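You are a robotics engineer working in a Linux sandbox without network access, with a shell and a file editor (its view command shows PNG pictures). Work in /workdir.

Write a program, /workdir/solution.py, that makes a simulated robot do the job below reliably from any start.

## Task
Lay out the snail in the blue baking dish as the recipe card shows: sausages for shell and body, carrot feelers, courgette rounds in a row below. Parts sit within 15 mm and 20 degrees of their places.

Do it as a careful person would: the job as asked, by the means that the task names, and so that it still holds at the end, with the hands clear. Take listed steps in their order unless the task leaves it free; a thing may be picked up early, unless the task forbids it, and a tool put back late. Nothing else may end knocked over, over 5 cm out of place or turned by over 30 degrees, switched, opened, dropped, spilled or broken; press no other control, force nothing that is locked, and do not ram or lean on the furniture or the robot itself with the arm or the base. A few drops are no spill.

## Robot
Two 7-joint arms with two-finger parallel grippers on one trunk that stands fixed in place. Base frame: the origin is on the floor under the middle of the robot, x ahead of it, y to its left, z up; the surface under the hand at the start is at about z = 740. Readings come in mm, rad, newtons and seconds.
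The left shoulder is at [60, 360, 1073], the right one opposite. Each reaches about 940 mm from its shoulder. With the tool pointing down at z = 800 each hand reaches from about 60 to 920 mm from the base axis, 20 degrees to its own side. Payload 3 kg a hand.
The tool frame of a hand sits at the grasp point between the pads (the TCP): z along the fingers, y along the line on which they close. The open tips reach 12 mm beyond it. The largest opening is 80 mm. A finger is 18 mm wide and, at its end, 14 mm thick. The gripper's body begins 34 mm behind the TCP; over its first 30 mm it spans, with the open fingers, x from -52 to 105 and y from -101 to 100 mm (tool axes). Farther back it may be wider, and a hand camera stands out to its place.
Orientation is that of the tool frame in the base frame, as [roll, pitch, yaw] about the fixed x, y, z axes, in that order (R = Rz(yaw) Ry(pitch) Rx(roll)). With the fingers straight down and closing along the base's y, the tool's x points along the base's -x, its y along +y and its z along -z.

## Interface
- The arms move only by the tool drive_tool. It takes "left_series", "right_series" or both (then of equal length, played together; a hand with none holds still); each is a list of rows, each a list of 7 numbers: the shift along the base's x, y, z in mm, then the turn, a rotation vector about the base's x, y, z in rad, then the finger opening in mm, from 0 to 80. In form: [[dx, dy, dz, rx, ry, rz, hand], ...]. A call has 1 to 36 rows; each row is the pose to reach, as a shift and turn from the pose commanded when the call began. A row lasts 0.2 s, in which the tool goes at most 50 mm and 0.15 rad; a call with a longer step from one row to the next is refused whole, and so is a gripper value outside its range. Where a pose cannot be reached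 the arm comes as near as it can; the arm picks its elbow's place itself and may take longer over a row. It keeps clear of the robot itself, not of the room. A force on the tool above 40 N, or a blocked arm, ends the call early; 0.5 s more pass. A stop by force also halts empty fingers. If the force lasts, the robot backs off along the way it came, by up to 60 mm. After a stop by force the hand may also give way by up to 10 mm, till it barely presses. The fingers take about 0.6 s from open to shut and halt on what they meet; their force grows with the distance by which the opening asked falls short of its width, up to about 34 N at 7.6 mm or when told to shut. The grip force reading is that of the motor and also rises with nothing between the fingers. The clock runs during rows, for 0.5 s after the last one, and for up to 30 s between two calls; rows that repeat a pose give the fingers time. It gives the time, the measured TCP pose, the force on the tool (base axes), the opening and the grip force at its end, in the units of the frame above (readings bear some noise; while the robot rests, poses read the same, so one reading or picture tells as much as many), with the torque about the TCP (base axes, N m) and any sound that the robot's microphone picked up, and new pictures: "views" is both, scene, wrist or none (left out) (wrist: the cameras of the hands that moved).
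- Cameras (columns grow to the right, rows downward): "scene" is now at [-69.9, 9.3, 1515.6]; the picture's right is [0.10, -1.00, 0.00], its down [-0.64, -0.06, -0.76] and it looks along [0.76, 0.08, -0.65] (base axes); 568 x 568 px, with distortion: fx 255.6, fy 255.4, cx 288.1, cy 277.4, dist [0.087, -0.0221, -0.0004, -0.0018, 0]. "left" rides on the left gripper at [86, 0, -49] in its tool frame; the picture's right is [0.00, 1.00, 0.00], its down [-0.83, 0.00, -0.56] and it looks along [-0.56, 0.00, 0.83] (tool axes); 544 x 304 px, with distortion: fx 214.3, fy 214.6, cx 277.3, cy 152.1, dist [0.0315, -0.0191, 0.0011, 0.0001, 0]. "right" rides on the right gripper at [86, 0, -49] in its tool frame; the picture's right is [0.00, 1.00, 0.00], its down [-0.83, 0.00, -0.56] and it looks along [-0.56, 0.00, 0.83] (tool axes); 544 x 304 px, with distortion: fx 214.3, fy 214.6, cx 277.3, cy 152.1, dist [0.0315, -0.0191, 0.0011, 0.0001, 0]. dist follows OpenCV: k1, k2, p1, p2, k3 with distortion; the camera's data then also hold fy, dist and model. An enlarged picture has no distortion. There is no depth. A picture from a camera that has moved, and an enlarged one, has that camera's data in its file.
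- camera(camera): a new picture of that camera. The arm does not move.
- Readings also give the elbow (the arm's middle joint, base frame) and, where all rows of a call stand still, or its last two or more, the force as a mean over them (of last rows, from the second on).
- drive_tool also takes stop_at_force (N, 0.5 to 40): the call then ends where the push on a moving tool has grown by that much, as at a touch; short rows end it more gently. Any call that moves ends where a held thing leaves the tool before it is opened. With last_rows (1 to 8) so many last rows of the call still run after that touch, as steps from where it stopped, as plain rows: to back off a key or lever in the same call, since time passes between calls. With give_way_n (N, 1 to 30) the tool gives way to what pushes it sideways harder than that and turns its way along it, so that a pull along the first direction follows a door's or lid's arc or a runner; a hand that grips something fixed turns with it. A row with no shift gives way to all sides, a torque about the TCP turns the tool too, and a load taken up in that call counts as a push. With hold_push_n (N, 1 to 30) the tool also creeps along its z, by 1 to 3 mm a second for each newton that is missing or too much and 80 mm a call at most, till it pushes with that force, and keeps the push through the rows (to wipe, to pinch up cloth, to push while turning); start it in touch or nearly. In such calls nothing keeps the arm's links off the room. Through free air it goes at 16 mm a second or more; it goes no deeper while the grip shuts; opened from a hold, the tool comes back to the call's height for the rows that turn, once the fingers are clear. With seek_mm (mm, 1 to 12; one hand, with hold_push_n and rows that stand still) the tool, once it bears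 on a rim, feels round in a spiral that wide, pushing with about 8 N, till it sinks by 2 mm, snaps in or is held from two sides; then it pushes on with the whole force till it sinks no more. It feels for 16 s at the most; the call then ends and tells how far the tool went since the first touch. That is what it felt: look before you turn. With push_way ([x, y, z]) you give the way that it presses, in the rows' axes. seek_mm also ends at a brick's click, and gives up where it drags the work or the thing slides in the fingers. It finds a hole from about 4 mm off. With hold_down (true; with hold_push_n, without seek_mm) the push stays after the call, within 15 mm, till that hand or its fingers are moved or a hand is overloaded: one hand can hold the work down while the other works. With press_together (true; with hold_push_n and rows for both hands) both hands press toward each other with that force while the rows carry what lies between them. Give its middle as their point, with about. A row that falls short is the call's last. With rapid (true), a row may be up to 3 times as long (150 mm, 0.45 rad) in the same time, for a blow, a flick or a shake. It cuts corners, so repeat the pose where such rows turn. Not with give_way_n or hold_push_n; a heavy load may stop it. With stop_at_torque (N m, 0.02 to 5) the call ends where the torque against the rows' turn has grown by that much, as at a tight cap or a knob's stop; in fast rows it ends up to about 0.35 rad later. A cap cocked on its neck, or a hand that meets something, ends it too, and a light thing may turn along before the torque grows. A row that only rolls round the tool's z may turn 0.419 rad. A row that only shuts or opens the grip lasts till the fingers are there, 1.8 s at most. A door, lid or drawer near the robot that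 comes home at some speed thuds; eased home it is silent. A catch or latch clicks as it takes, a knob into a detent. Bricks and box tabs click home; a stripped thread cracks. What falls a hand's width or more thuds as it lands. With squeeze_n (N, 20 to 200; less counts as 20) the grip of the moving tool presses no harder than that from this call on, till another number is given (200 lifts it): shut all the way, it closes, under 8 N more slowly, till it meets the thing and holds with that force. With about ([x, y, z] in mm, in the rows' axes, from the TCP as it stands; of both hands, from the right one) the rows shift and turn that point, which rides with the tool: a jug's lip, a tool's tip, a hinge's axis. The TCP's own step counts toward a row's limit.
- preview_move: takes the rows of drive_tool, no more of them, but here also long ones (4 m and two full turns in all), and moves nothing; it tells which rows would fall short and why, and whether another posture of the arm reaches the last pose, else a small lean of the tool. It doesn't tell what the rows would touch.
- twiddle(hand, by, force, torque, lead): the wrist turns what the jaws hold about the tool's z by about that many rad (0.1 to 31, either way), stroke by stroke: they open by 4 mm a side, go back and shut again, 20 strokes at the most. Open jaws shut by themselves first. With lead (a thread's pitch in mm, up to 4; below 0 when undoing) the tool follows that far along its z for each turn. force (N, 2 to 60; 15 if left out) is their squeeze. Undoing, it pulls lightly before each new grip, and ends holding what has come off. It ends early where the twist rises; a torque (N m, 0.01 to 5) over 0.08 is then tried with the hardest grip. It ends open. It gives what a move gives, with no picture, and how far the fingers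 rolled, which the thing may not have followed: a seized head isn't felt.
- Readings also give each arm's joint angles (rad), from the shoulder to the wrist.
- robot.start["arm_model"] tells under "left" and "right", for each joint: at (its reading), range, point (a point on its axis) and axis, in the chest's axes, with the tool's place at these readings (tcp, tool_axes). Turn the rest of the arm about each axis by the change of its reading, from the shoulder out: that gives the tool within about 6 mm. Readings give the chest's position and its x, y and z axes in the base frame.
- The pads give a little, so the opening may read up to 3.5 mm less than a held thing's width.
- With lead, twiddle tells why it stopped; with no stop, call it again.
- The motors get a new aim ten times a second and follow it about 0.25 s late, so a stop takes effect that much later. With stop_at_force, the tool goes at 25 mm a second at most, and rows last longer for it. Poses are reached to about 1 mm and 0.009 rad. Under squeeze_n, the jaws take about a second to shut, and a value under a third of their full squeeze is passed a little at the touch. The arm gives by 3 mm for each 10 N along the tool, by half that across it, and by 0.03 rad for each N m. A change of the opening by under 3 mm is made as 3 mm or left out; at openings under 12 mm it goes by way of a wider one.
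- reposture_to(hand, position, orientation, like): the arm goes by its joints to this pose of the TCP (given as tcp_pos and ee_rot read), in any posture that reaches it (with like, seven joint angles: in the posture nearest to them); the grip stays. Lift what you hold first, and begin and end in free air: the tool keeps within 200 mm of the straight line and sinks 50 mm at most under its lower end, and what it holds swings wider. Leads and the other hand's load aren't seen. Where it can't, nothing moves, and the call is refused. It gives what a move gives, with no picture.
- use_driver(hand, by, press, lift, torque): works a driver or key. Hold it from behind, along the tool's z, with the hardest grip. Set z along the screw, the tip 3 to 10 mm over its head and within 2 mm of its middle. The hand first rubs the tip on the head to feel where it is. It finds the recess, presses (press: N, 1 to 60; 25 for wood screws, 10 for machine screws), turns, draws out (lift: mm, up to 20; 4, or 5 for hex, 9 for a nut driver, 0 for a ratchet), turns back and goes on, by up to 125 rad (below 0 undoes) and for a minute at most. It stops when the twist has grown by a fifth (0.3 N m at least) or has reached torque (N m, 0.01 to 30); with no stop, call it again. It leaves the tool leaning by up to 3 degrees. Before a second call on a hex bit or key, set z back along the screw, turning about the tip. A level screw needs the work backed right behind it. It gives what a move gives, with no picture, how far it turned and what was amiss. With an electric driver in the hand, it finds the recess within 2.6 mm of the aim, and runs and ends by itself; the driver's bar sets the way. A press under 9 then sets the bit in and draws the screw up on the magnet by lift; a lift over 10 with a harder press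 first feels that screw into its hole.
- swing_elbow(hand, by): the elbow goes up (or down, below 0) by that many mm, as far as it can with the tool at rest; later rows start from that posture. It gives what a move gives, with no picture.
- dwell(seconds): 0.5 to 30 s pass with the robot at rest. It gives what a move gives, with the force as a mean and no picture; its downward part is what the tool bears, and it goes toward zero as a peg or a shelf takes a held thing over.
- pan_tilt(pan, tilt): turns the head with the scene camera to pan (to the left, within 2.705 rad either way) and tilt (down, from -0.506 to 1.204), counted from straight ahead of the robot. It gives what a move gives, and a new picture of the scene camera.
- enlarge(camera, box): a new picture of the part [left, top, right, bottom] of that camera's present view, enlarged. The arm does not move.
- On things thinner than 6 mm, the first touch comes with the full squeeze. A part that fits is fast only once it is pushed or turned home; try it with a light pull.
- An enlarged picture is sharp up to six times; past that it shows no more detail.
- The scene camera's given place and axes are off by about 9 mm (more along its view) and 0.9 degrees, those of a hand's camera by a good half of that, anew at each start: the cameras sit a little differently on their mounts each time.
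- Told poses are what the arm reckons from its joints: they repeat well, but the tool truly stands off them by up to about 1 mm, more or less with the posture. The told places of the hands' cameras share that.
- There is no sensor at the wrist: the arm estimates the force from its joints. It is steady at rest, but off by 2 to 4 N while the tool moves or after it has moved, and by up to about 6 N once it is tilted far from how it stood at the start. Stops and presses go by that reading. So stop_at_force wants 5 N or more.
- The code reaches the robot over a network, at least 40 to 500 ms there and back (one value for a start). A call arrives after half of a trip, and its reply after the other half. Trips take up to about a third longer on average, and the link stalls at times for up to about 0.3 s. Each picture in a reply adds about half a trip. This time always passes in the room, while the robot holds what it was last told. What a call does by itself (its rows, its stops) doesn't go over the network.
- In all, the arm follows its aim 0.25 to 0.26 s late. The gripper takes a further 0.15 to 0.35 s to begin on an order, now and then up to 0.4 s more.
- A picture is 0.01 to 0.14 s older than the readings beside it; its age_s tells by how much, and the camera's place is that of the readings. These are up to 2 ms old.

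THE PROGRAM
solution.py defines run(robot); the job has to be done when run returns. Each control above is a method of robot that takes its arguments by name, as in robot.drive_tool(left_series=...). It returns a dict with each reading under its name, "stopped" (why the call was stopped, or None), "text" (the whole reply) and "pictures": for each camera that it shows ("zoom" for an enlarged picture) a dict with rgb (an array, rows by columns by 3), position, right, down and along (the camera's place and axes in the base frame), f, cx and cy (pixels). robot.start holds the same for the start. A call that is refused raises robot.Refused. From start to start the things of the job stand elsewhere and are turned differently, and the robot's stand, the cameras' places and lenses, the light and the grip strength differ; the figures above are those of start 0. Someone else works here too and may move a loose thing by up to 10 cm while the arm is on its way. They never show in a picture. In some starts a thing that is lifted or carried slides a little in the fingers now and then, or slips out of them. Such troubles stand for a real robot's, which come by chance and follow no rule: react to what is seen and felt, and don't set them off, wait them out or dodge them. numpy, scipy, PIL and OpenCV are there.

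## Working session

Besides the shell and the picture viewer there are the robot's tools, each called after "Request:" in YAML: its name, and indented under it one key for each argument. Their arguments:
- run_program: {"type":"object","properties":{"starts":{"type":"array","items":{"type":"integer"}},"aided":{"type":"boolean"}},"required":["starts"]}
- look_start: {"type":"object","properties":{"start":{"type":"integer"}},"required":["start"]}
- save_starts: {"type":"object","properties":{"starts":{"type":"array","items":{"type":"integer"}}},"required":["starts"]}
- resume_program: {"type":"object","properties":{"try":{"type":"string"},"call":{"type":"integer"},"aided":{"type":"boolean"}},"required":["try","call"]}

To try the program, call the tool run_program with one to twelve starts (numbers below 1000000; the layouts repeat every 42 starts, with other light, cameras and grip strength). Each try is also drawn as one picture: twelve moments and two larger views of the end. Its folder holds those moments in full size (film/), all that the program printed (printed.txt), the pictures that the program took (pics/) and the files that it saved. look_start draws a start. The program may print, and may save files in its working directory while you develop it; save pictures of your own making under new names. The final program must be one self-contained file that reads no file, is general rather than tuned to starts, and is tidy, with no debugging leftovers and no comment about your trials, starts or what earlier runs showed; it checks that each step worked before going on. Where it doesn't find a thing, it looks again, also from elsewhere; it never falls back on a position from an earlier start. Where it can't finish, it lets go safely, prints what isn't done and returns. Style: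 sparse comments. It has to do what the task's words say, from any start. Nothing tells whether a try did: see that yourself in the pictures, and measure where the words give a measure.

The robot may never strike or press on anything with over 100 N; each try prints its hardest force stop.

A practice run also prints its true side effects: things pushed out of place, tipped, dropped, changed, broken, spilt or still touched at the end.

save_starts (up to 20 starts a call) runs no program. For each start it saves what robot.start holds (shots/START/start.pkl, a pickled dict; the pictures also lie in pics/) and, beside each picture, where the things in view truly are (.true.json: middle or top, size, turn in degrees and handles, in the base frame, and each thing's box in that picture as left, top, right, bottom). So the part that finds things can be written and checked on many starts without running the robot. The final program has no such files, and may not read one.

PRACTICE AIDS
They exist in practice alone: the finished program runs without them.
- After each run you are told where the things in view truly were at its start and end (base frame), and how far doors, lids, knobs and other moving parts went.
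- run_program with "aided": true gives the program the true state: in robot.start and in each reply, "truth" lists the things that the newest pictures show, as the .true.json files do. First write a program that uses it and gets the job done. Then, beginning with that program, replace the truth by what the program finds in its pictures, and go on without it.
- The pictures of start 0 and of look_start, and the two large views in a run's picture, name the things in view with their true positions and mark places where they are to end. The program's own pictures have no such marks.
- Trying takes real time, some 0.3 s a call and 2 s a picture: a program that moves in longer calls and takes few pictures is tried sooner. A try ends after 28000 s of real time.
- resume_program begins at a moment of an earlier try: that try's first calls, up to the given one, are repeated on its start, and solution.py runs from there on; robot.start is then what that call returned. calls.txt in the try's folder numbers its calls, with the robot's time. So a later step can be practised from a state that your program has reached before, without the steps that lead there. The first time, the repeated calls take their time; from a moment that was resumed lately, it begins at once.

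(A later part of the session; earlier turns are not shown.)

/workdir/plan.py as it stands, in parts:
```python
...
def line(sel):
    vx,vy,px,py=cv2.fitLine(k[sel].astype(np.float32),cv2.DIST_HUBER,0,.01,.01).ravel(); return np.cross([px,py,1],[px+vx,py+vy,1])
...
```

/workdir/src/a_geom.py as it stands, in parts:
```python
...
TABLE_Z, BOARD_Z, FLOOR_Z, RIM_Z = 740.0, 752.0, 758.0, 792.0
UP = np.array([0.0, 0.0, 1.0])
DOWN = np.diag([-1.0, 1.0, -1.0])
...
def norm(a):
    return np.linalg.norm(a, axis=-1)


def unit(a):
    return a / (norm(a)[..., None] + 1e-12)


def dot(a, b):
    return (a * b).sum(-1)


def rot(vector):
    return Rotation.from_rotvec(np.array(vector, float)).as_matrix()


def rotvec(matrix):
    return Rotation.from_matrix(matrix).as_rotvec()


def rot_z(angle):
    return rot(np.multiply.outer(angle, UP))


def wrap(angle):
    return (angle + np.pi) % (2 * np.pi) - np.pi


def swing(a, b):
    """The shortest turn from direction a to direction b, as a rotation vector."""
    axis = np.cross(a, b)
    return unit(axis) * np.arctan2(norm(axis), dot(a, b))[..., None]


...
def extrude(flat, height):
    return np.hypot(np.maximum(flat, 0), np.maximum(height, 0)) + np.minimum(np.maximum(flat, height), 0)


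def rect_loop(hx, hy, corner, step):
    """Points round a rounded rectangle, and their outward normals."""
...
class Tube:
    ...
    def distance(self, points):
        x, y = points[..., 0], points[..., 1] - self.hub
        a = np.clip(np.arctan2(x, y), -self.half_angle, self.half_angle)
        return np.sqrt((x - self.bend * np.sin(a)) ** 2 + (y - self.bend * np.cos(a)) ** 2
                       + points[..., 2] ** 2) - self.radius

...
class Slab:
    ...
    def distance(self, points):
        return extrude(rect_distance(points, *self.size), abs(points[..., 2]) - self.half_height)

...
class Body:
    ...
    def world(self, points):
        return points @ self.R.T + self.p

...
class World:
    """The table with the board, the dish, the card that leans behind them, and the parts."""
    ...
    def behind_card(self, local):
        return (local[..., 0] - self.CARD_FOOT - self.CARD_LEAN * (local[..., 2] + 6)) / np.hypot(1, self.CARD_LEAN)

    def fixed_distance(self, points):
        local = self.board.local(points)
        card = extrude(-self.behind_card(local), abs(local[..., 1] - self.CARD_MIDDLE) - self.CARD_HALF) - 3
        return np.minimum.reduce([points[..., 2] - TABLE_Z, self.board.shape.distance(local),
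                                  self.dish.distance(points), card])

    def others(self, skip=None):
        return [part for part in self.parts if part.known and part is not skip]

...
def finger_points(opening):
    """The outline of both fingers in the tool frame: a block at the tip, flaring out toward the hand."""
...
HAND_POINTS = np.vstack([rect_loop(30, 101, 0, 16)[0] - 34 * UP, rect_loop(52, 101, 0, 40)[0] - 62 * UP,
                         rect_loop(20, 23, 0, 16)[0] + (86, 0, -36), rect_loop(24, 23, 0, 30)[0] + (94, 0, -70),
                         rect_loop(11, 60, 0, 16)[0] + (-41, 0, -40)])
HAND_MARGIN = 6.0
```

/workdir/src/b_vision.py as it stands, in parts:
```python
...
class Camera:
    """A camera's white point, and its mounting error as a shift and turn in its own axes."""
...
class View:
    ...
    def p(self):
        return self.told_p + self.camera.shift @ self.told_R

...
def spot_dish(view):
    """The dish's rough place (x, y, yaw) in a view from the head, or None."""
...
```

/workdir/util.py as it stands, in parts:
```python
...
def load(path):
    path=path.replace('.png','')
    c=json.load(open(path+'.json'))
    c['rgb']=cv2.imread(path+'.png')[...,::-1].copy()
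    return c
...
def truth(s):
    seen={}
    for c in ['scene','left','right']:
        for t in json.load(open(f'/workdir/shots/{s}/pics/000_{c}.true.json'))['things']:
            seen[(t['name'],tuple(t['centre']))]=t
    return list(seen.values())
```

View /workdir/tmp/b.png

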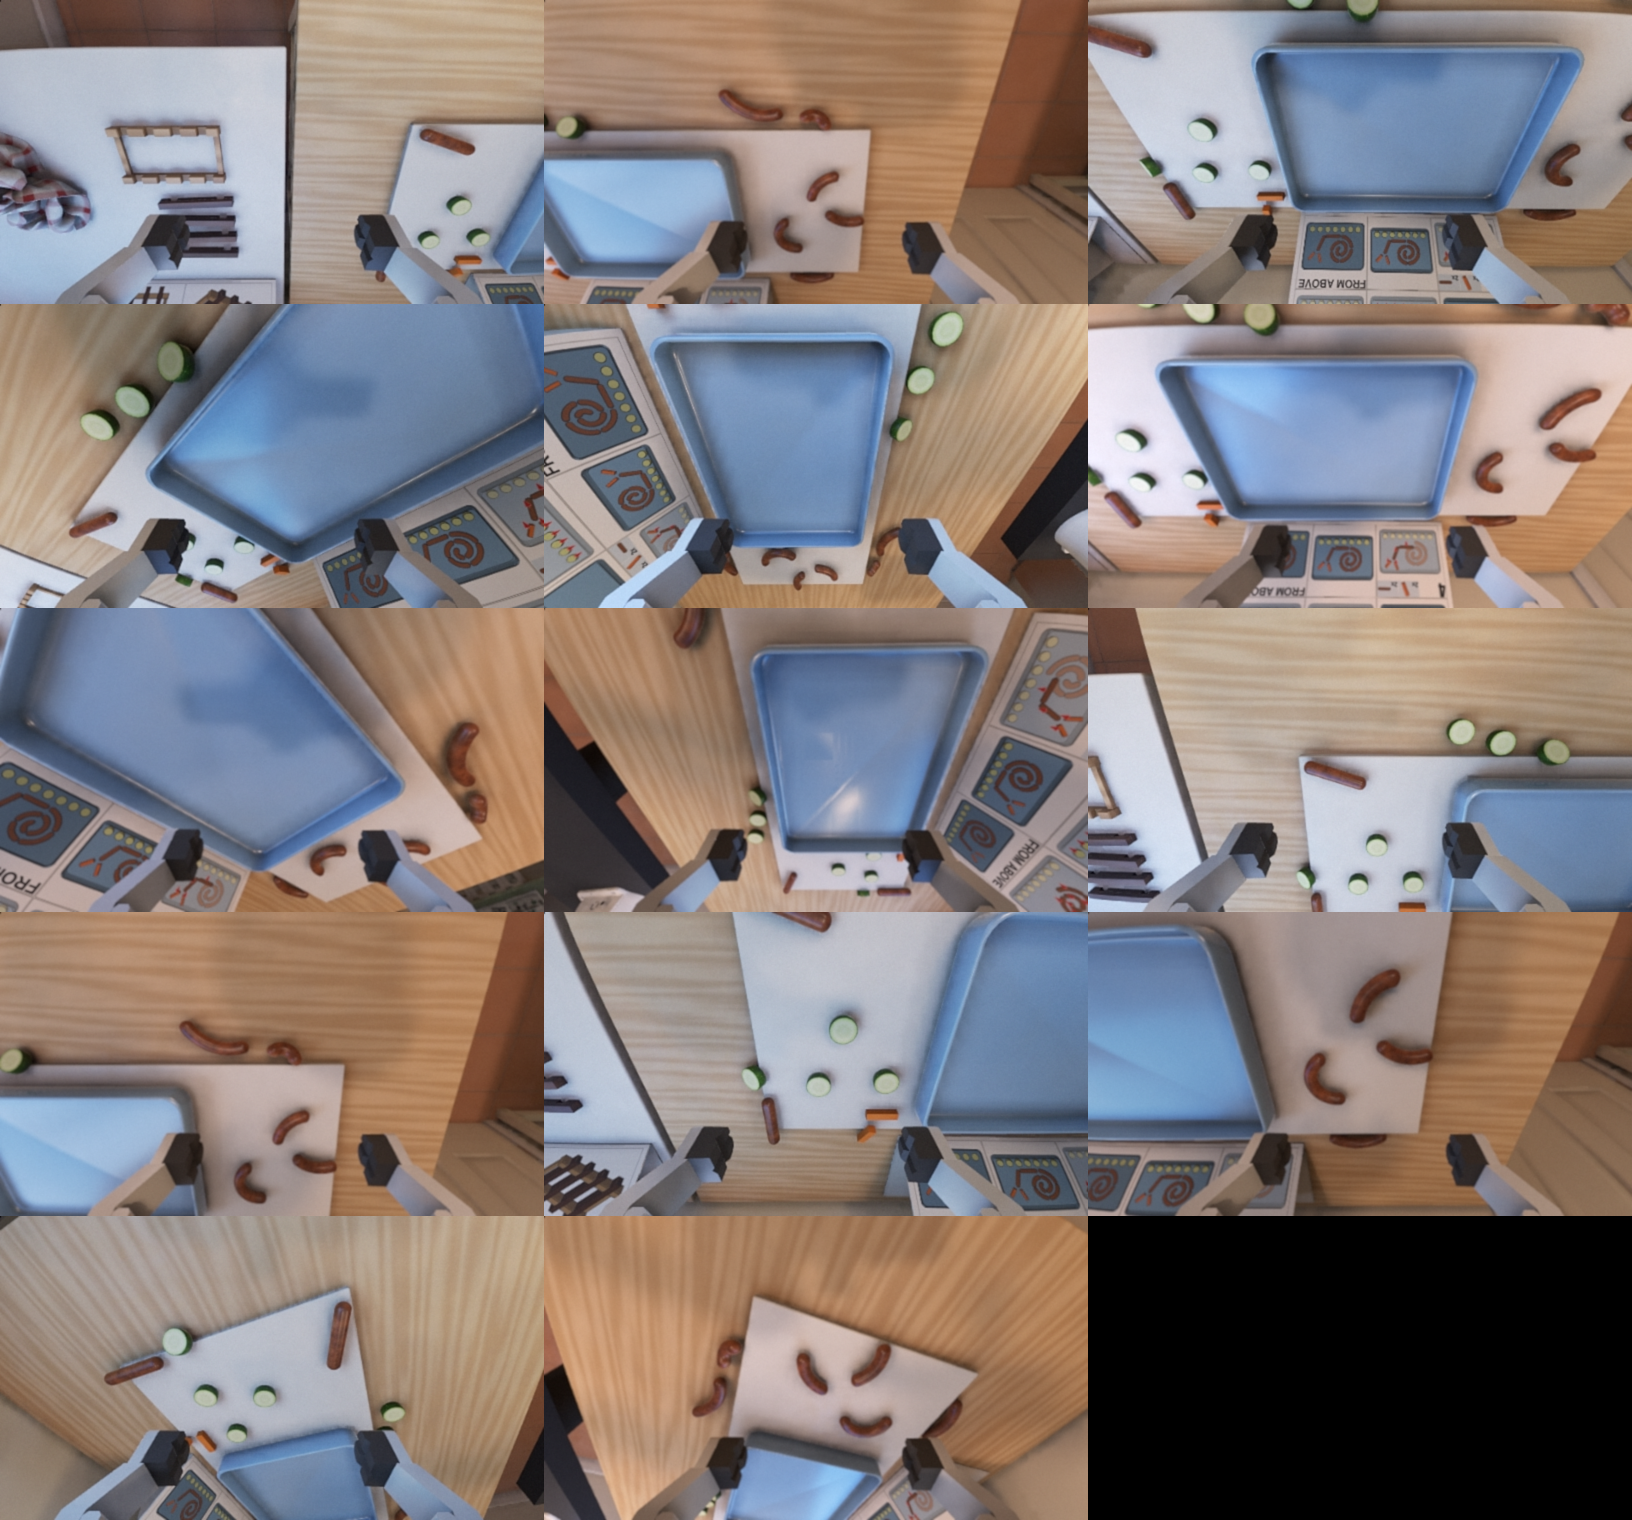

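View /workdir/start0/pics/000_scene.png

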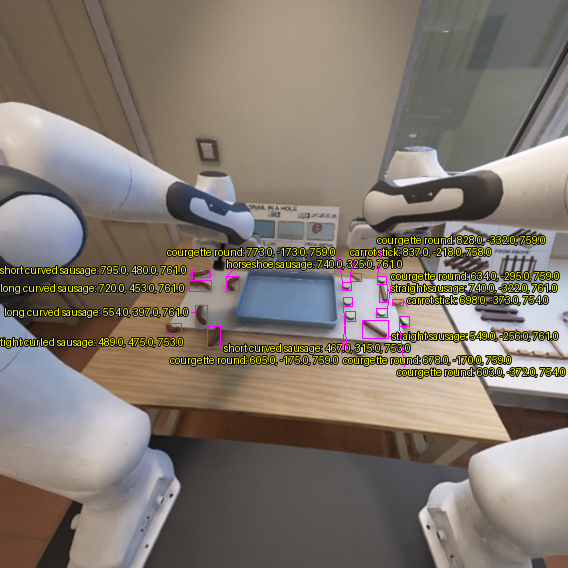

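```bash
cd /workdir && cat src/a_geom.py src/b_vision.py > lib.py && cat > dist.py <<'E'
import pickle,util
from lib import *
im=np.full((700,1300,3),255,np.uint8)
def px(p): return np.int32(np.stack([650-p[...,1],330-p[...,0]],-1))
D={}
for s in range(20):
    st=pickle.load(open(f'shots/{s}/start.pkl','rb'))
    v=View(st['pictures']['scene'],Camera()); d=spot_dish(v)
    if d is None: print(s,'none'); continue
    x=670 if d[0]<695 else 720; y=round((d[1]-20)/50)*50+20; D[s]=(x,y); print(s,np.round(d,2),x,y,end=' | ')
    for t in util.truth(s):
        kind={'courgette':'round'}.get(t['name'].split()[0],t['name'].split()[0])
        b=Body(kind,np.array(t['centre'])-(x,y,0),rot_z(np.radians(t['yaw'])))
        c={'meat':(40,40,160),'orange':(0,140,255),'green':(0,160,0)}[b.shape.colour]
        P=px(b.world(b.shape.beads if b.shape.colour=='meat' else b.shape.loop))
        cv2.polylines(im,[P],b.shape.colour!='meat',c,3 if b.shape.colour=='meat' else 1,cv2.LINE_AA)
cv2.polylines(im,[px(rect_loop(170,430,0,50)[0]),px(rect_loop(137,192,25,50)[0])],True,(0,0,0))
cv2.line(im,(650-235,130),(650+201,130),(255,0,0),2)
cv2.imwrite('tmp/a.png',im); pickle.dump(D,open('dishes.pkl','wb'))
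E
python dist.py
```

```text
0 [692.  86.   0.] 670 70 | 1 [7.1032e+02 1.3527e+02 2.0000e-02] 720 120 | 2 [698.  68.   0.] 720 70 | 3 [672. 110.   0.] 670 120 | 4 [734. 190.   0.] 720 170 | 5 [700. 124.   0.] 720 120 | 6 [ 6.9293e+02 -2.8360e+01 -3.0000e-02] 670 -30 | 7 [702. 168.   0.] 720 170 | 8 [686. 188.   0.] 670 170 | 9 [688.  22.   0.] 670 20 | 10 [736.  22.   0.] 720 20 | 11 [754.  70.   0.] 720 70 | 12 [ 6.726e+02 -4.342e+01 -2.000e-02] 670 -30 | 13 [684. 172.   0.] 670 170 | 14 [636.  74.   0.] 670 70 | 15 [688.  76.   0.] 670 70 | 16 [6.9287e+02 6.8050e+01 2.0000e-02] 670 70 | 17 [732.  38.   0.] 720 20 | 18 [724. 120.   0.] 720 120 | 19 [700.  84.   0.] 720 70 | 
```

View /workdir/tmp/a.png

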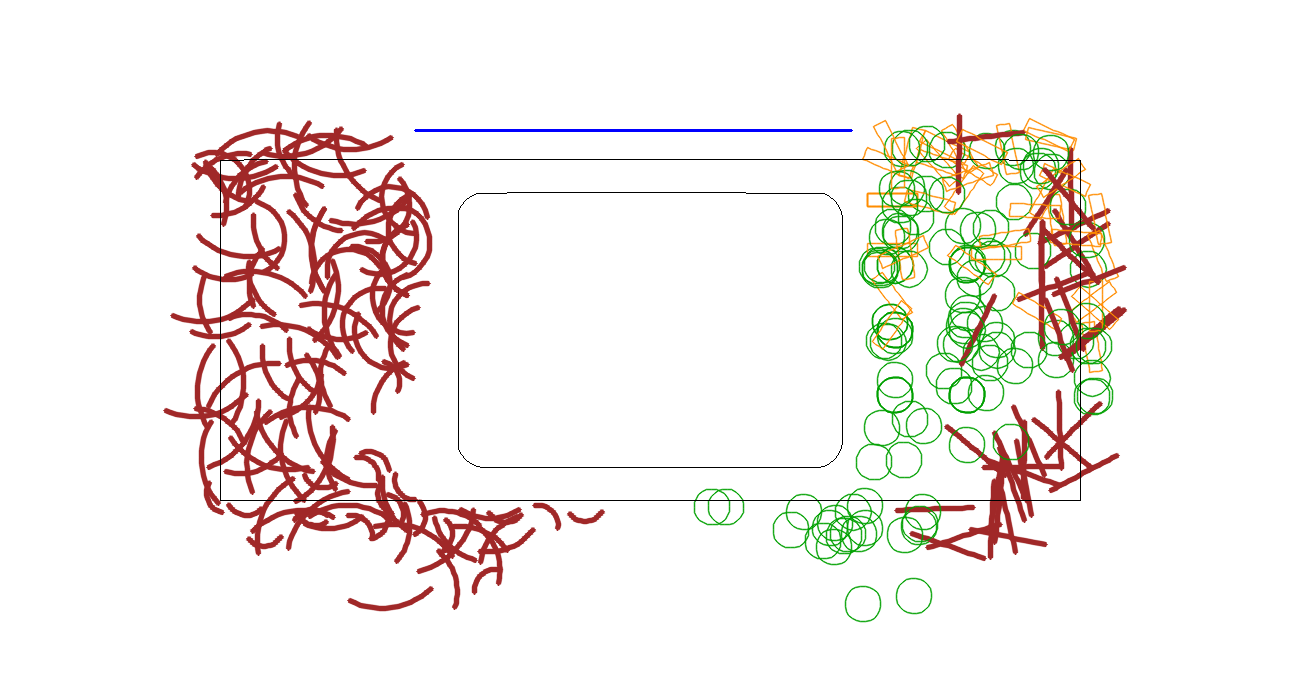

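```bash
cd /workdir && cat runs/008_start0/printed.txt | cut -c1-400 | head -40; cat runs/008_start0/calls.txt | cut -c1-250 | head -30; python - <<'E'
import pickle
L=pickle.load(open('runs/008_start0/log.pkl','rb'))
st=L[-1][1]
for k,v in st.items():
    if k not in('pictures','truth'): print(k,str(v)[:300])
st=pickle.load(open('shots/3/start.pkl','rb')); print(st['arm_model']['left'])
for s in range(20):
    st=pickle.load(open(f'shots/{s}/start.pkl','rb')); print(s,st['chest position'],st['left_tcp_pos'],st['right_tcp_pos'],st['head pan, tilt'])
E
```

```text
touch [ 669.9 -120.1  804.4] 0.0 23.8 [-3.1 -0.1  0.3] stopped in row 8 (right hand): the force 19.3
at [ 739.5 -321.7  766.1] 35.0 0.0 [-1.7 -3.   0.5]  26.9
shut [ 739.5 -321.7  766.3] 16.6 19.0 [-1.6 -2.9  0.5]  29.2
up [ 740.6 -322.1  830.3] 16.6 17.8 [-2.  -0.3 -0.1]  30.8
down [ 739.5 -321.9  766.6] 16.6 18.6 [-0.2 -3.   1. ]  32.5
open [ 739.7 -322.1  766.8] 22.6 0.1 [-0.2 -2.9  1.3]  34.4
up [ 740.5 -322.   860. ] 22.6 0.1 [-1.  -1.1  1.8]  36.2
at [ 634.2 -294.3  765.8] 51.6 0.0 [-0.7 -3.6  0.7]  39.9
shut [ 634.1 -294.4  766. ] 33.1 19.2 [-0.7 -3.5  0.8]  42.3
up [ 634.5 -295.5  829.7] 33.0 18.7 [-0.4  1.3  1. ]  43.9
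down [ 634.  -294.7  767. ] 33.0 18.6 [-2.4 -1.3  1.2]  45.6
open [ 634.  -294.8  767.1] 40.0 0.0 [-2.3 -1.2  1.3]  47.2
up [ 633.1 -294.9  859.8] 40.0 0.1 [-2.8 -1.9  1.1]  48.9
at [ 836.6 -218.7  766.7] 29.0 0.1 [-1.5 -2.7 -1.3]  53.4
shut [ 836.4 -217.9  765.8] 12.4 18.1 [-1.4 -2.5 -2.2]  55.6
up [ 837.7 -218.2  831.3] 12.4 18.2 [ 0.7 -0.4 -1.3]  57.1
down [ 836.7 -218.3  766.1] 12.4 18.2 [-3.  -0.3  3.3]  58.8
open [ 836.6 -217.9  766.2] 17.4 0.0 [-3.2 -0.3  3.5]  60.4
up [ 836.7 -218.7  860.5] 17.4 0.0 [-2.8 -0.1  1.3]  62.1
right hand would fall short: row 1 (row 1: the arm is stretched; short by 115.0 mm and 0.0 rad; no clear posture reaches the last pose from here)
{'stopped': None, 'text': 'every row is in reach', 'every row is in reach': '', 'truth': [{'name': 'tight curled sausage', 'centre': [489.0, 475.0, 753.0], 'size': [52.0, 28.0, 18.0], 'yaw': 84.0, 'tilt': 52, 'foot_top_z': [733.0, 773.0]}, {'name': 'horseshoe sausage', 'centre': [740.0, 325.0, 761.0], 'size': [90.0, 45.0, 18.0], 'yaw': 0.0, 'tilt': 0, 'foot_top_z': [752.0, 770.0]}, {'name': 'short
1 1.9 s drive_tool
2 4.5 s drive_tool
3 7.7 s drive_tool
4 8.5 s enlarge
5 9.2 s enlarge
6 13.1 s drive_tool
7 16.7 s drive_tool
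8 19.3 s drive_tool
9 22.9 s drive_tool
10 25.2 s drive_tool
11 26.9 s drive_tool
12 29.2 s drive_tool
13 30.8 s drive_tool
14 32.5 s drive_tool
15 34.4 s drive_tool
16 36.2 s drive_tool
17 38.1 s drive_tool
18 39.9 s drive_tool
19 42.3 s drive_tool
20 43.9 s drive_tool
21 45.6 s drive_tool
22 47.2 s drive_tool
23 48.9 s drive_tool
24 51.7 s drive_tool
25 53.4 s drive_tool
26 55.6 s drive_tool
27 57.1 s drive_tool
28 58.8 s drive_tool
29 60.4 s drive_tool
30 62.1 s drive_tool
stopped None
text time_s: 62.1
left_tcp_pos: [520.0, 519.9, 1020.5]
left_ee_rot: [3.14, 0.002, -3.14]
left_ft_force: [-0.8, 1.0, 0.8]
left_torque: [-0.08, 0.02, 0.03]
left_opening: 0.0
left_gripper_force: 26.6
left_joint angles: [-0.335, -0.12, 0.002, 2.347, -0.002, 0.911, -0.332]
left_elbow: [101.9, 374.0, 1397.1]
r
time_s 62.1
left_tcp_pos [520.0, 519.9, 1020.5]
left_ee_rot [3.14, 0.002, -3.14]
left_ft_force [-0.8, 1.0, 0.8]
left_torque [-0.08, 0.02, 0.03]
left_opening 0.0
left_gripper_force 26.6
left_joint angles [-0.335, -0.12, 0.002, 2.347, -0.002, 0.911, -0.332]
left_elbow [101.9, 374.0, 1397.1]
right_tcp_pos [836.7, -218.7, 860.5]
right_ee_rot [3.14, -0.004, -2.424]
right_ft_force [-2.8, -0.1, 1.3]
right_torque [0.05, -0.38, -0.05]
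right_opening 17.4
right_gripper_force 0.0
right_joint angles [0.072, 1.094, 0.211, 0.902, -0.204, 1.166, -0.466]
right_elbow [375.9, -319.9, 1146.1]
right joints allow a turn about the tool's z of [2.618, -3.316]
chest position [0.0, 0.1, 1072.8]
chest axes [[1.0, 0.0, 0.0], [0.0, 1.0, -0.0001], [0.0, 0.0001, 1.0]]
head pan, tilt [0.099, 0.703]
{'at': [0.09896, -0.00157, 0.04014, 2.06874, -0.00035, 1.07425, 0.13963], 'range': [[-2.86234, 2.86234], [-1.72788, 1.72788], [-2.86234, 2.86234], [0.10472, 3.03687], [-2.86234, 2.86234], [-0.57596, 3.12414], [-3.64774, 2.07694]], 'point': [[60.0, 360.0, 0.0], [60.0, 360.0, 0.0], [59.5, 360.0, 316.0], [141.2, 348.6, 316.1], [514.5, 296.4, 205.8], [514.5, 296.4, 205.8], [601.7, 284.2, 98.8]], 'axis': [[0.0, 0.0, -1.0], [0.0988, 0.9951, 0.0], [0.0016, -0.0002, -1.0], [0.1386, 0.9903, 0.0001], [-0.8708, 0.1219, 0.4763], [0.1388, 0.9903, 0.0004], [-0.0002, -0.0003, 1.0]], 'slides': [False, False, False, False, False, False, False], 'tcp': [601.7, 284.2, -1.2], 'tool_axes': [[-1.0, -0.0003, -0.0002], [-0.0003, 1.0, 0.0003], [0.0002, 0.0003, -1.0]]}
0 [0.0, -0.0, 1072.8] [571.4, 249.9, 1005.7] [544.6, -202.5, 1078.9] [0.099, 0.703]
1 [-0.1, 0.1, 1073.1] [598.7, 288.2, 1091.4] [596.3, -297.9, 1040.4] [0.105, 0.756]
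2 [-0.0, 0.0, 1073.1] [658.3, 179.8, 1045.9] [472.3, -242.8, 1004.7] [0.105, 0.976]
3 [0.1, -0.2, 1072.8] [601.6, 284.6, 1071.7] [594.2, -178.5, 1090.6] [0.145, 0.853]
4 [-0.3, 0.1, 1073.0] [460.1, 292.7, 1007.0] [410.7, -591.4, 1017.2] [0.134, 0.667]
5 [0.0, 0.1, 1073.0] [579.8, 284.8, 1050.9] [606.5, -165.2, 1064.6] [0.127, 0.798]
6 [-0.0, 0.0, 1072.9] [571.4, 134.8, 1042.1] [551.4, -427.1, 1032.6] [-0.086, 0.843]
7 [0.1, 0.1, 1073.2] [536.7, 304.7, 1010.9] [631.3, -185.8, 1025.2] [0.129, 0.668]
8 [0.2, -0.0, 1073.1] [492.7, 297.9, 1071.4] [639.7, -131.2, 1025.7] [0.243, 0.866]
9 [-0.2, -0.1, 1073.0] [589.6, 163.1, 1022.4] [584.5, -319.1, 1077.7] [0.017, 0.956]
10 [0.1, 0.0, 1073.0] [629.2, 172.0, 1080.6] [578.4, -342.6, 1053.7] [0.054, 0.721]
11 [0.0, 0.0, 1073.0] [601.0, 240.9, 1071.7] [503.4, -280.2, 1018.8] [-0.026, 0.799]
12 [0.2, -0.0, 1073.0] [506.8, 118.5, 1094.5] [482.3, -297.0, 1069.0] [-0.01, 0.813]
13 [0.1, -0.2, 1073.1] [530.8, 323.6, 1019.6] [629.5, -147.7, 1019.6] [0.278, 0.845]
14 [-0.1, -0.0, 1072.9] [632.9, 212.0, 1034.7] [570.9, -325.1, 1102.0] [0.099, 0.852]
15 [0.0, -0.1, 1072.9] [633.3, 164.0, 992.6] [577.3, -296.6, 1052.6] [0.012, 0.637]
16 [-0.0, 0.1, 1073.0] [551.1, 251.6, 993.3] [573.7, -218.0, 1047.1] [0.15, 0.733]
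17 [-0.1, -0.2, 1073.0] [657.2, 175.6, 1094.5] [583.6, -373.6, 1088.1] [0.019, 0.775]
18 [-0.0, -0.0, 1073.0] [533.5, 281.2, 1022.7] [545.8, -147.9, 1009.8] [0.154, 0.7]
19 [0.0, 0.1, 1072.8] [509.9, 203.3, 1050.8] [520.7, -232.8, 1090.4] [0.073, 0.906]
```

```bash
cd /workdir && df -h . | tail -1 && cat > src/c_arm.py <<'E'


# ---------------------------------------------------------------- arms

class Mishap(Exception):
    """A step went wrong; the job looks again and retries."""


def tool_frame(yaw, lean=(0, 0, 0)):
    return rot(lean) @ rot_z(yaw) @ DOWN


def carried(points, p, R):
    """Points of the tool frame, in the base frame for each of the tool's poses."""
    return points @ np.swapaxes(R, -1, -2) + p[..., None, :]


class Arm:
    def __init__(self, robot, name, side):
        self.robot, self.name, self.side, self.camera = robot, name, side, Camera()
        self.shoulder = np.array(robot.start["chest position"]) + (60, 360 * side, 0)
        self.rest = np.array([480.0, 560.0 * side, 1020.0])
        self.read(robot.start)
        self.aim_p, self.aim_R, self.grip = self.p, self.R, 80.0
        self.load, self.view = None, None

    def read(self, reply):
        self.p = np.array(reply[self.name + "_tcp_pos"], float)
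        self.R = Rotation.from_euler("xyz", reply[self.name + "_ee_rot"]).as_matrix()
        self.opening = float(reply[self.name + "_opening"])

    def angles(self, p, R):
        """The tool's lean, its yaw, and how far that is from the middle of the wrist's range."""
        lean, way = swing(-UP, R[..., 2]), p - self.shoulder
        level = rot(-lean) @ R
        middle = np.arctan2(way[..., 1], way[..., 0]) - 0.98 * self.side
        twist = wrap(np.arctan2(-level[..., 1, 0], -level[..., 0, 0]) - middle)
        return lean, middle + twist, twist

    def slack(self, p, R):
        """How far a pose is inside the limits of the arm's stretch and of the wrist's roll."""
        way = p - 207 * R[..., 2] - self.shoulder
        stretch = np.hypot(dot(way, R[..., 2]), norm(np.cross(way, R[..., 2])) - 88)
        return np.minimum(719.4 - stretch, 150 * (2.58 - abs(self.angles(p, R)[2])))

    def path(self, *poses):
        """Rows, as places and orientations, on straight lines from the first pose through the others."""
        keys = [np.r_[p, np.hstack(self.angles(p, R)[:2])] for p, R in poses]
        rows = [keys[0][None]]
        for a, b in zip(keys, keys[1:]):
            count = max(norm(b[:3] - a[:3]) / 34, (norm(b[3:6] - a[3:6]) + abs(b[6] - a[6])) / 0.11)
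            rows.append(np.linspace(a, b, int(count + 0.99) + 1)[1:])
        rows = np.vstack(rows)
        return rows[:, :3], tool_frame(rows[:, 6], rows[:, 3:6])

    def follow(self, places, frames, look=False, **options):
        """Drive through the rows; gives the reason of an early stop, or None."""
        rows = list(zip(places, frames))
        rows = rows[1:] + rows[-1:]
        while rows:
            base_p = self.aim_p + 0.3 * (self.p - self.aim_p)
            base_R = rot(0.3 * rotvec(self.R @ self.aim_R.T)) @ self.aim_R
            series = []
            while rows and len(series) < 36 and not (series and norm(np.array(series[-1][3:6])) > 2.3):
                self.aim_p, self.aim_R = rows.pop(0)
                series.append(np.r_[self.aim_p - base_p, rotvec(self.aim_R @ base_R.T), self.grip].tolist())
            views = "wrist" if look and not rows else "none"
            reply = self.robot.drive_tool(**{self.name + "_series": series}, views=views, **options)
            self.read(reply)
            if reply["stopped"]:
                self.aim_p, self.aim_R = self.p, self.R
                return reply["stopped"]
        if look:
            self.see(reply)
        return None

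    def see(self, reply=None):
        if self.name not in (reply or {}).get("pictures", {}):
            reply = self.robot.camera(camera=self.name)
        self.view = View(reply["pictures"][self.name], self.camera, (self.p, self.R, self.opening))
        return self.view

    def move(self, *poses, **options):
        return self.follow(*self.path((self.aim_p, self.aim_R), *poses), **options)

    def set_grip(self, opening):
        self.grip = float(np.clip(opening, 0, 80))
        for _ in range(3):
            before = self.opening
            self.move(squeeze_n=20)
            if abs(self.opening - self.grip) < 2 or abs(self.opening - before) < 0.5 or not self.grip:
                break

    def at(self, p, R):
        return norm(self.p - p) < 4 and norm(rotvec(self.R @ R.T)) < 0.05

    def outline(self):
        """Points on the hand and on what it holds, in the tool frame."""
        load = [self.load.world(self.load.shape.skin)] if self.load else []
        return np.vstack([HAND_POINTS, finger_points(max(self.grip, self.opening)), *load])

    def travel(self, world, p, R, look=False):
        """Go to the pose above the dish's rim and clear of the card."""
        outline, routes = self.outline(), []

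        def lifted(places, frames):
            lowest = carried(outline, places, frames)[..., 2].min(-1)
            return places + np.multiply.outer(np.maximum(RIM_Z + 12 - lowest, 0), UP), frames

        start, end = lifted(self.aim_p, self.aim_R), lifted(p, R)
        for pull in (0, 40, 90, 150, 220):
            vias = [(q - (pull, 0, 0), frame) for q, frame in (start, end)]
            legs = self.path((self.aim_p, self.aim_R), start), lifted(*self.path(start, *vias, end)), self.path(end, (p, R))
            places, frames = (np.concatenate([leg[k][i > 0:] for i, leg in enumerate(legs)]) for k in (0, 1))
            room = world.card_distance(carried(outline, places, frames)).min(-1)
            margin = min(room.min() - min(room[0], room[-1], 20), self.slack(places, frames)[1:].min(initial=0))
            routes.append((min(margin, -1), places, frames))
            if margin >= -1:
                break
        stop = self.follow(*max(routes, key=lambda route: route[0])[1:], look=look)
        if stop or not self.at(p, R):
            raise Mishap(f"the {self.name} hand didn't get there: {stop or 'out of reach'}")
E
python - <<'E'
import re
s=open('/workdir/src/a_geom.py').read()
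s=s.replace('''    def fixed_distance(self, points):
        local = self.board.local(points)
        card = extrude(-self.behind_card(local), abs(local[..., 1] - self.CARD_MIDDLE) - self.CARD_HALF) - 3
        return np.minimum.reduce([points[..., 2] - TABLE_Z, self.board.shape.distance(local),
                                  self.dish.distance(points), card])
''','''    def card_distance(self, points):
        local = self.board.local(points)
        return extrude(-self.behind_card(local), abs(local[..., 1] - self.CARD_MIDDLE) - self.CARD_HALF) - 3

    def fixed_distance(self, points):
        return np.minimum.reduce([points[..., 2] - TABLE_Z, self.board.distance(points), self.dish.distance(points),
                                  self.card_distance(points)])
''')
s=s.replace('''rect_loop(11, 60, 0, 16)[0] + (-41, 0, -40)])
HAND_MARGIN = 6.0''','''rect_loop(11, 60, 0, 16)[0] + (-41, 0, -40)]
                        + [rect_loop(60, 60, 60, 99)[0][::4] - z * UP for z in (130, 200, 260)])''')
open('/workdir/src/a_geom.py','w').write(s)
E
cat > src/z_dev.py <<'E'


# ---- dev recorder
import pickle as _pk


class _Rec:
    def __init__(s, robot):
        s.r, s.start, s.Refused, s.log = robot, robot.start, robot.Refused, []
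        s.keep("start", {}, robot.start)

    def keep(s, name, kw, rep):
        rep = dict(rep)
        rep["pictures"] = {k: dict(c, rgb=cv2.imencode(".png", c["rgb"])[1]) for k, c in (rep.get("pictures") or {}).items()}
        s.log.append((name, kw, rep))

    def __getattr__(s, name):
        def call(**kw):
            rep = getattr(s.r, name)(**kw)
            s.keep(name, kw, rep)
            return rep
        return call


_run = run


def run(robot):
    rec = _Rec(robot)
    try:
        _run(rec)
    finally:
        _pk.dump(rec.log, open("log.pkl", "wb"))
E
cat > src/collect.py <<'E'


def run(robot):
    arms = [Arm(robot, "left", 1), Arm(robot, "right", -1)]
    for arm in arms:
        arm.move((arm.rest, DOWN))
    x, y, yaw = spot_dish(View(robot.camera(camera="scene")["pictures"]["scene"], Camera()))
    world = World(x, y, yaw)
    for arm in arms:
        s = arm.side
        for dx, dy, z, psi, lean in [(-60, 20, 930, 45, 0), (-70, 60, 1000, 0, 0), (-30, 130, 1000, -90, 0), (-200, 290, 960, 0, -12),
                                     (-10, 330, 930, 0, 0), (-50, 420, 930, -70, 0), (80, 370, 930, -160, 15)]:
            p, R = np.array([x + dx, y + s * dy, z]), tool_frame(np.radians(s * psi), (0, -np.radians(lean), 0))
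            while arm.slack(p, R) < 15:
                p[0] -= 10
            try:
                arm.travel(world, p, R, look=True)
            except Mishap as e:
                print(e, arm.p, p); arm.see()
        arm.travel(world, arm.rest, DOWN)
E
cat src/a_geom.py src/b_vision.py src/c_arm.py src/collect.py src/z_dev.py > solution.py; python -c "import solution"
```

```text
/dev/vda        252G  1.6G   80G   2% /
```

Request:
run_program:
  starts: [7,12]

```text
start 7: the program crashed; ended at 43 s after 14 calls; force stops 0; side effects: none; picture: runs/010_start7/film.png
truly, at the start (base frame, mm): tight curled sausage middle [530.0, 510.0, 752.0], turned 69.0 degrees; horseshoe sausage middle [775.0, 444.0, 761.0], turned -160.0 degrees; short curved sausage middle [651.0, 516.0, 761.0], turned 136.0 degrees; short curved sausage middle [730.0, 561.0, 761.0], turned -102.0 degrees; long curved sausage middle [908.0, 494.0, 749.0], turned -88.0 degrees; long curved sausage middle [515.0, 404.0, 749.0], turned -111.0 degrees; straight sausage middle [577.0, -204.0, 761.0], turned -109.0 degrees; straight sausage middle [863.0, -251.0, 761.0], turned 1.0 degrees; carrot stick middle [850.0, -72.0, 758.0], turned -90.0 degrees; carrot stick middle [897.0, -92.0, 756.0], turned 164.0 degrees; courgette round middle [785.0, -75.0, 759.0], turned -90.0 degrees; courgette round middle [791.0, -173.0, 759.0], turned 62.0 degrees; courgette round middle [705.0, -141.0, 759.0], turned 81.0 degrees; courgette round middle [781.0, -268.0, 755.0], turned -105.0 degrees; courgette round middle [543.0, 108.0, 756.0], turned -88.0 degrees; courgette round middle [514.0, -24.0, 747.0], turned 2.0 degrees
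truly, at the end (base frame, mm): tight curled sausage middle [530.0, 510.0, 752.0], turned 69.0 degrees; horseshoe sausage middle [775.0, 444.0, 761.0], turned -160.0 degrees; short curved sausage middle [651.0, 516.0, 761.0], turned 136.0 degrees; short curved sausage middle [730.0, 561.0, 761.0], turned -102.0 degrees; long curved sausage middle [908.0, 494.0, 749.0], turned -88.0 degrees; long curved sausage middle [515.0, 404.0, 749.0], turned -111.0 degrees; straight sausage middle [577.0, -204.0, 761.0], turned -109.0 degrees; straight sausage middle [863.0, -251.0, 761.0], turned 1.0 degrees; carrot stick middle [850.0, -72.0, 758.0], turned -90.0 degrees; carrot stick middle [897.0, -92.0, 756.0], turned 164.0 degrees; courgette round middle [785.0, -75.0, 759.0], turned -90.0 degrees; courgette round middle [791.0, -173.0, 759.0], turned 62.0 degrees; courgette round middle [705.0, -141.0, 759.0], turned 81.0 degrees; courgette round middle [781.0, -268.0, 755.0], turned -105.0 degrees; courgette round middle [543.0, 108.0, 756.0], turned -88.0 degrees; courgette round middle [514.0, -24.0, 747.0], turned 2.0 degrees
Traceback (most recent call last):
  File "solution.py", line 789, in run
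    _run(rec)
    ~~~~^^^^^
  File "solution.py", line 755, in run
    arm.travel(world, p, R, look=True)
    ~~~~~~~~~~^^^^^^^^^^^^^^^^^^^^^^^^
  File "solution.py", line 736, in travel
    stop = self.follow(*max(routes, key=lambda route: route[0])[1:], look=look)
  File "solution.py", line 684, in follow
    reply = self.robot.drive_tool(**{self.name + "_series": series}, views=views, **options)
  File "solution.py", line 777, in call
    rep = getattr(s.r, name)(**kw)
Refused: row 1 steps farther than a row can; nothing moved

start 12: the program ran to its end; ended at 79 s after 21 calls; force stops 0; side effects: none; picture: runs/010_start12/film.png
truly, at the start (base frame, mm): tight curled sausage middle [542.0, 243.0, 761.0], turned -120.0 degrees; horseshoe sausage middle [771.0, 219.0, 761.0], turned 2.0 degrees; short curved sausage middle [617.0, 305.0, 761.0], turned -171.0 degrees; short curved sausage middle [784.0, 304.0, 761.0], turned 52.0 degrees; long curved sausage middle [857.0, 270.0, 749.0], turned 89.0 degrees; long curved sausage middle [549.0, 365.0, 761.0], turned -12.0 degrees; straight sausage middle [559.0, -409.0, 761.0], turned -156.0 degrees; straight sausage middle [846.0, -339.0, 760.0], turned 179.0 degrees; carrot stick middle [761.0, -385.0, 758.0], turned -81.0 degrees; carrot stick middle [694.0, -476.0, 746.0], turned 1.0 degrees; courgette round middle [763.0, -267.0, 759.0], turned 24.0 degrees; courgette round middle [687.0, -348.0, 759.0], turned 81.0 degrees; courgette round middle [851.0, -282.0, 754.0], turned -50.0 degrees; courgette round middle [834.0, -421.0, 759.0], turned -68.0 degrees; courgette round middle [629.0, -324.0, 759.0], turned 178.0 degrees; courgette round middle [472.0, -210.0, 747.0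], turned 175.0 degrees
truly, at the end (base frame, mm): tight curled sausage middle [542.0, 243.0, 761.0], turned -120.0 degrees; horseshoe sausage middle [771.0, 219.0, 761.0], turned 2.0 degrees; short curved sausage middle [617.0, 305.0, 761.0], turned -171.0 degrees; short curved sausage middle [784.0, 304.0, 761.0], turned 52.0 degrees; long curved sausage middle [857.0, 270.0, 749.0], turned 89.0 degrees; long curved sausage middle [549.0, 365.0, 761.0], turned -12.0 degrees; straight sausage middle [559.0, -409.0, 761.0], turned -156.0 degrees; straight sausage middle [846.0, -339.0, 760.0], turned 179.0 degrees; carrot stick middle [761.0, -385.0, 758.0], turned -81.0 degrees; carrot stick middle [694.0, -476.0, 746.0], turned 1.0 degrees; courgette round middle [763.0, -267.0, 759.0], turned 24.0 degrees; courgette round middle [687.0, -348.0, 759.0], turned 81.0 degrees; courgette round middle [851.0, -282.0, 754.0], turned -50.0 degrees; courgette round middle [834.0, -421.0, 759.0], turned -68.0 degrees; courgette round middle [629.0, -324.0, 759.0], turned 178.0 degrees; courgette round middle [472.0, -210.0, 747.0], turned 175.0 degrees
```

```bash
cd /workdir && cat > rl.py <<'E'
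import pickle,sys,cv2,numpy as np
def load(path):
    L=pickle.load(open(path,'rb'))
    for n,kw,rep in L:
        for k,c in rep['pictures'].items(): c['rgb']=cv2.imdecode(c['rgb'],cv2.IMREAD_COLOR)
    return L
if __name__=='__main__':
    np.set_printoptions(suppress=True,precision=2,linewidth=200)
    L=load(sys.argv[1]); a=int(sys.argv[2]) if len(sys.argv)>2 else 0; b=int(sys.argv[3]) if len(sys.argv)>3 else 9999
    for i,(n,kw,rep) in list(enumerate(L))[a:b]:
        h='left' if 'left_series' in kw else 'right' if 'right_series' in kw else None
        if h:
            S=np.array(kw[h+'_series'])
            print(i,h,len(S),S[-1],{k:v for k,v in kw.items() if 'series' not in k and v!='none'},rep[h+'_tcp_pos'],rep[h+'_ee_rot'],rep[h+'_opening'],rep['stopped'] or '', *( [rep[h+'_joint angles']] if '-j' in sys.argv else []))
        else: print(i,n,kw)
E
python rl.py runs/010_start7/log.pkl 0 99 -j
```

```text
0 start {}
1 left 9 [-56.7 255.3   9.1   0.    0.   -0.   80. ] {} [479.7, 560.1, 1019.2] [-3.138, 0.0, -3.138] 79.9  [-0.178, -0.188, -0.264, 2.417, -0.058, 0.908, -0.398]
2 right 13 [-151.3 -374.2   -5.2    0.    -0.     0.    80. ] {} [479.5, -560.4, 1020.0] [3.142, 0.0, -3.142] 79.9  [-0.136, -0.192, -0.304, 2.417, -0.072, 0.909, -0.393]
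3 camera {'camera': 'scene'}
4 left 14 [ 164.09 -368.03  -89.76    0.      0.      0.78   80.  ] {'views': 'wrist'} [643.9, 191.5, 930.2] [-3.141, -0.003, -2.356] 79.9  [0.204, 0.347, 0.08, 1.984, -0.035, 0.812, 1.087]
5 left 9 [-9.97 40.15 69.94  0.   -0.   -0.79 80.  ] {'views': 'wrist'} [634.0, 232.1, 1000.1] [-3.142, 0.002, 3.138] 79.9  [0.072, 0.195, 0.154, 2.011, -0.037, 0.939, 0.243]
6 left 16 [40.   69.97 -0.03  0.    0.   -1.57 80.  ] {'views': 'wrist'} [674.4, 301.6, 1000.3] [-3.14, 0.0, 1.574] 79.9  [-0.14, 0.284, 0.251, 1.89, -0.084, 0.981, -1.417]
7 left 18 [-170.12  160.12  -40.09    0.16    0.16    1.56   80.  ] {'views': 'wrist'} [503.8, 462.1, 959.8] [3.138, -0.213, -3.14] 79.9  [-0.243, -0.009, 0.031, 2.354, -0.054, 1.005, -0.175]
8 left 7 [190.06  39.97 -29.94  -0.    -0.21  -0.    80.  ] {'views': 'wrist'} [694.1, 501.9, 929.6] [-3.139, -0.002, -3.142] 79.9  [-0.248, 0.461, 0.03, 1.805, -0.012, 0.878, -0.215]
9 left 13 [-40.03  90.03   0.12   0.    -0.    -1.22  80.  ] {'views': 'wrist'} [654.0, 592.5, 930.3] [-3.142, -0.002, 1.921] 79.9  [-0.538, 0.433, 0.18, 1.859, -0.101, 0.859, -1.527]
10 left 18 [130.   -50.15  -0.09   0.21  -0.21  -1.56  80.  ] {'views': 'wrist'} [784.1, 542.1, 930.6] [3.053, -0.242, 0.354] 79.9  [-0.642, 0.7, 0.466, 1.573, -0.34, 0.696, -2.871]
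11 left 23 [-249.74   14.76   73.75   -0.35    0.11    2.27   80.  ] {} [534.1, 556.8, 1003.6] [3.121, 0.043, 2.644] 79.9  [-0.613, -0.04, 0.213, 2.314, 0.042, 0.824, -0.923]
12 left 6 [-54.23   3.21  16.17  -0.01   0.05   0.5   80.  ] {} [480.2, 560.1, 1019.6] [3.138, 0.002, 3.138] 79.9  [-0.646, -0.187, 0.199, 2.419, 0.044, 0.902, -0.482]
13 right 21 [-287.97  299.16  -37.8     0.      0.      2.31   80.  ] {} [274.7, -345.4, 993.6] [3.14, 0.002, -1.484] 79.9  [-0.883, -1.723, 0.946, 3.033, 0.962, 1.787, -2.45]
```

```bash
cd /workdir && python - <<'E'
s=open('src/c_arm.py').read()
s=s.replace('''            if reply["stopped"]:
                self.aim_p, self.aim_R = self.p, self.R
                return reply["stopped"]
''','''            if reply["stopped"] or not self.at(self.aim_p, self.aim_R):
                self.aim_p, self.aim_R = self.p, self.R
                return reply["stopped"] or "it fell short"
''')
s=s.replace('''        if stop or not self.at(p, R):
            raise Mishap(f"the {self.name} hand didn't get there: {stop or 'out of reach'}")
''','''        if stop:
            raise Mishap(f"the {self.name} hand didn't get there: {stop}")

    def look(self, world, p, turn=0.0, lean=0.0):
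        """A view from that place or a nearer one; turn and outward lean count from the way from the shoulder."""
        way = unit((p - self.shoulder) * (1, 1, 0))
        R = tool_frame(np.arctan2(way[1], way[0]) + self.side * turn, lean * np.cross(way, UP))
        for p in p - np.arange(0, 400, 10)[:, None] * way:
            if self.slack(p, R) > 15 and world.card_distance(carried(self.outline(), p, R)).min() > 20:
                break
        self.travel(world, p, R, look=True)
        return self.view
''')
s=s.replace("return norm(self.p - p) < 4 and norm(rotvec(self.R @ R.T)) < 0.05","return norm(self.p - p) < 7 and norm(rotvec(self.R @ R.T)) < 0.07")
open('src/c_arm.py','w').write(s)
E
cat > src/collect.py <<'E'


def run(robot):
    arms = [Arm(robot, "left", 1), Arm(robot, "right", -1)]
    for arm in arms:
        arm.move((arm.rest, DOWN))
    x, y, yaw = spot_dish(View(robot.camera(camera="scene")["pictures"]["scene"], Camera()))
    world = World(x, y, yaw)
    for arm in arms:
        s = arm.side
        for dx, dy, z, psi, lean in [(-60, 20, 930, 1.2, 0), (-70, 60, 1000, 0.3, 0), (-30, 130, 1000, -1.3, 0), (-200, 290, 960, 0, -0.2),
                                     (-10, 330, 930, 0, 0), (-50, 420, 930, -1.3, 0), (80, 370, 930, -2.8, 0.25)]:
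            try:
                arm.look(world, world.board.world(np.array([dx, s * dy, z - 746.0])), psi, lean)
            except Mishap as e:
                print(e, arm.p); arm.see()
        arm.travel(world, arm.rest, DOWN)
E
cat src/a_geom.py src/b_vision.py src/c_arm.py src/collect.py src/z_dev.py > solution.py; python -c "import solution"
```

```text
(no output)
```

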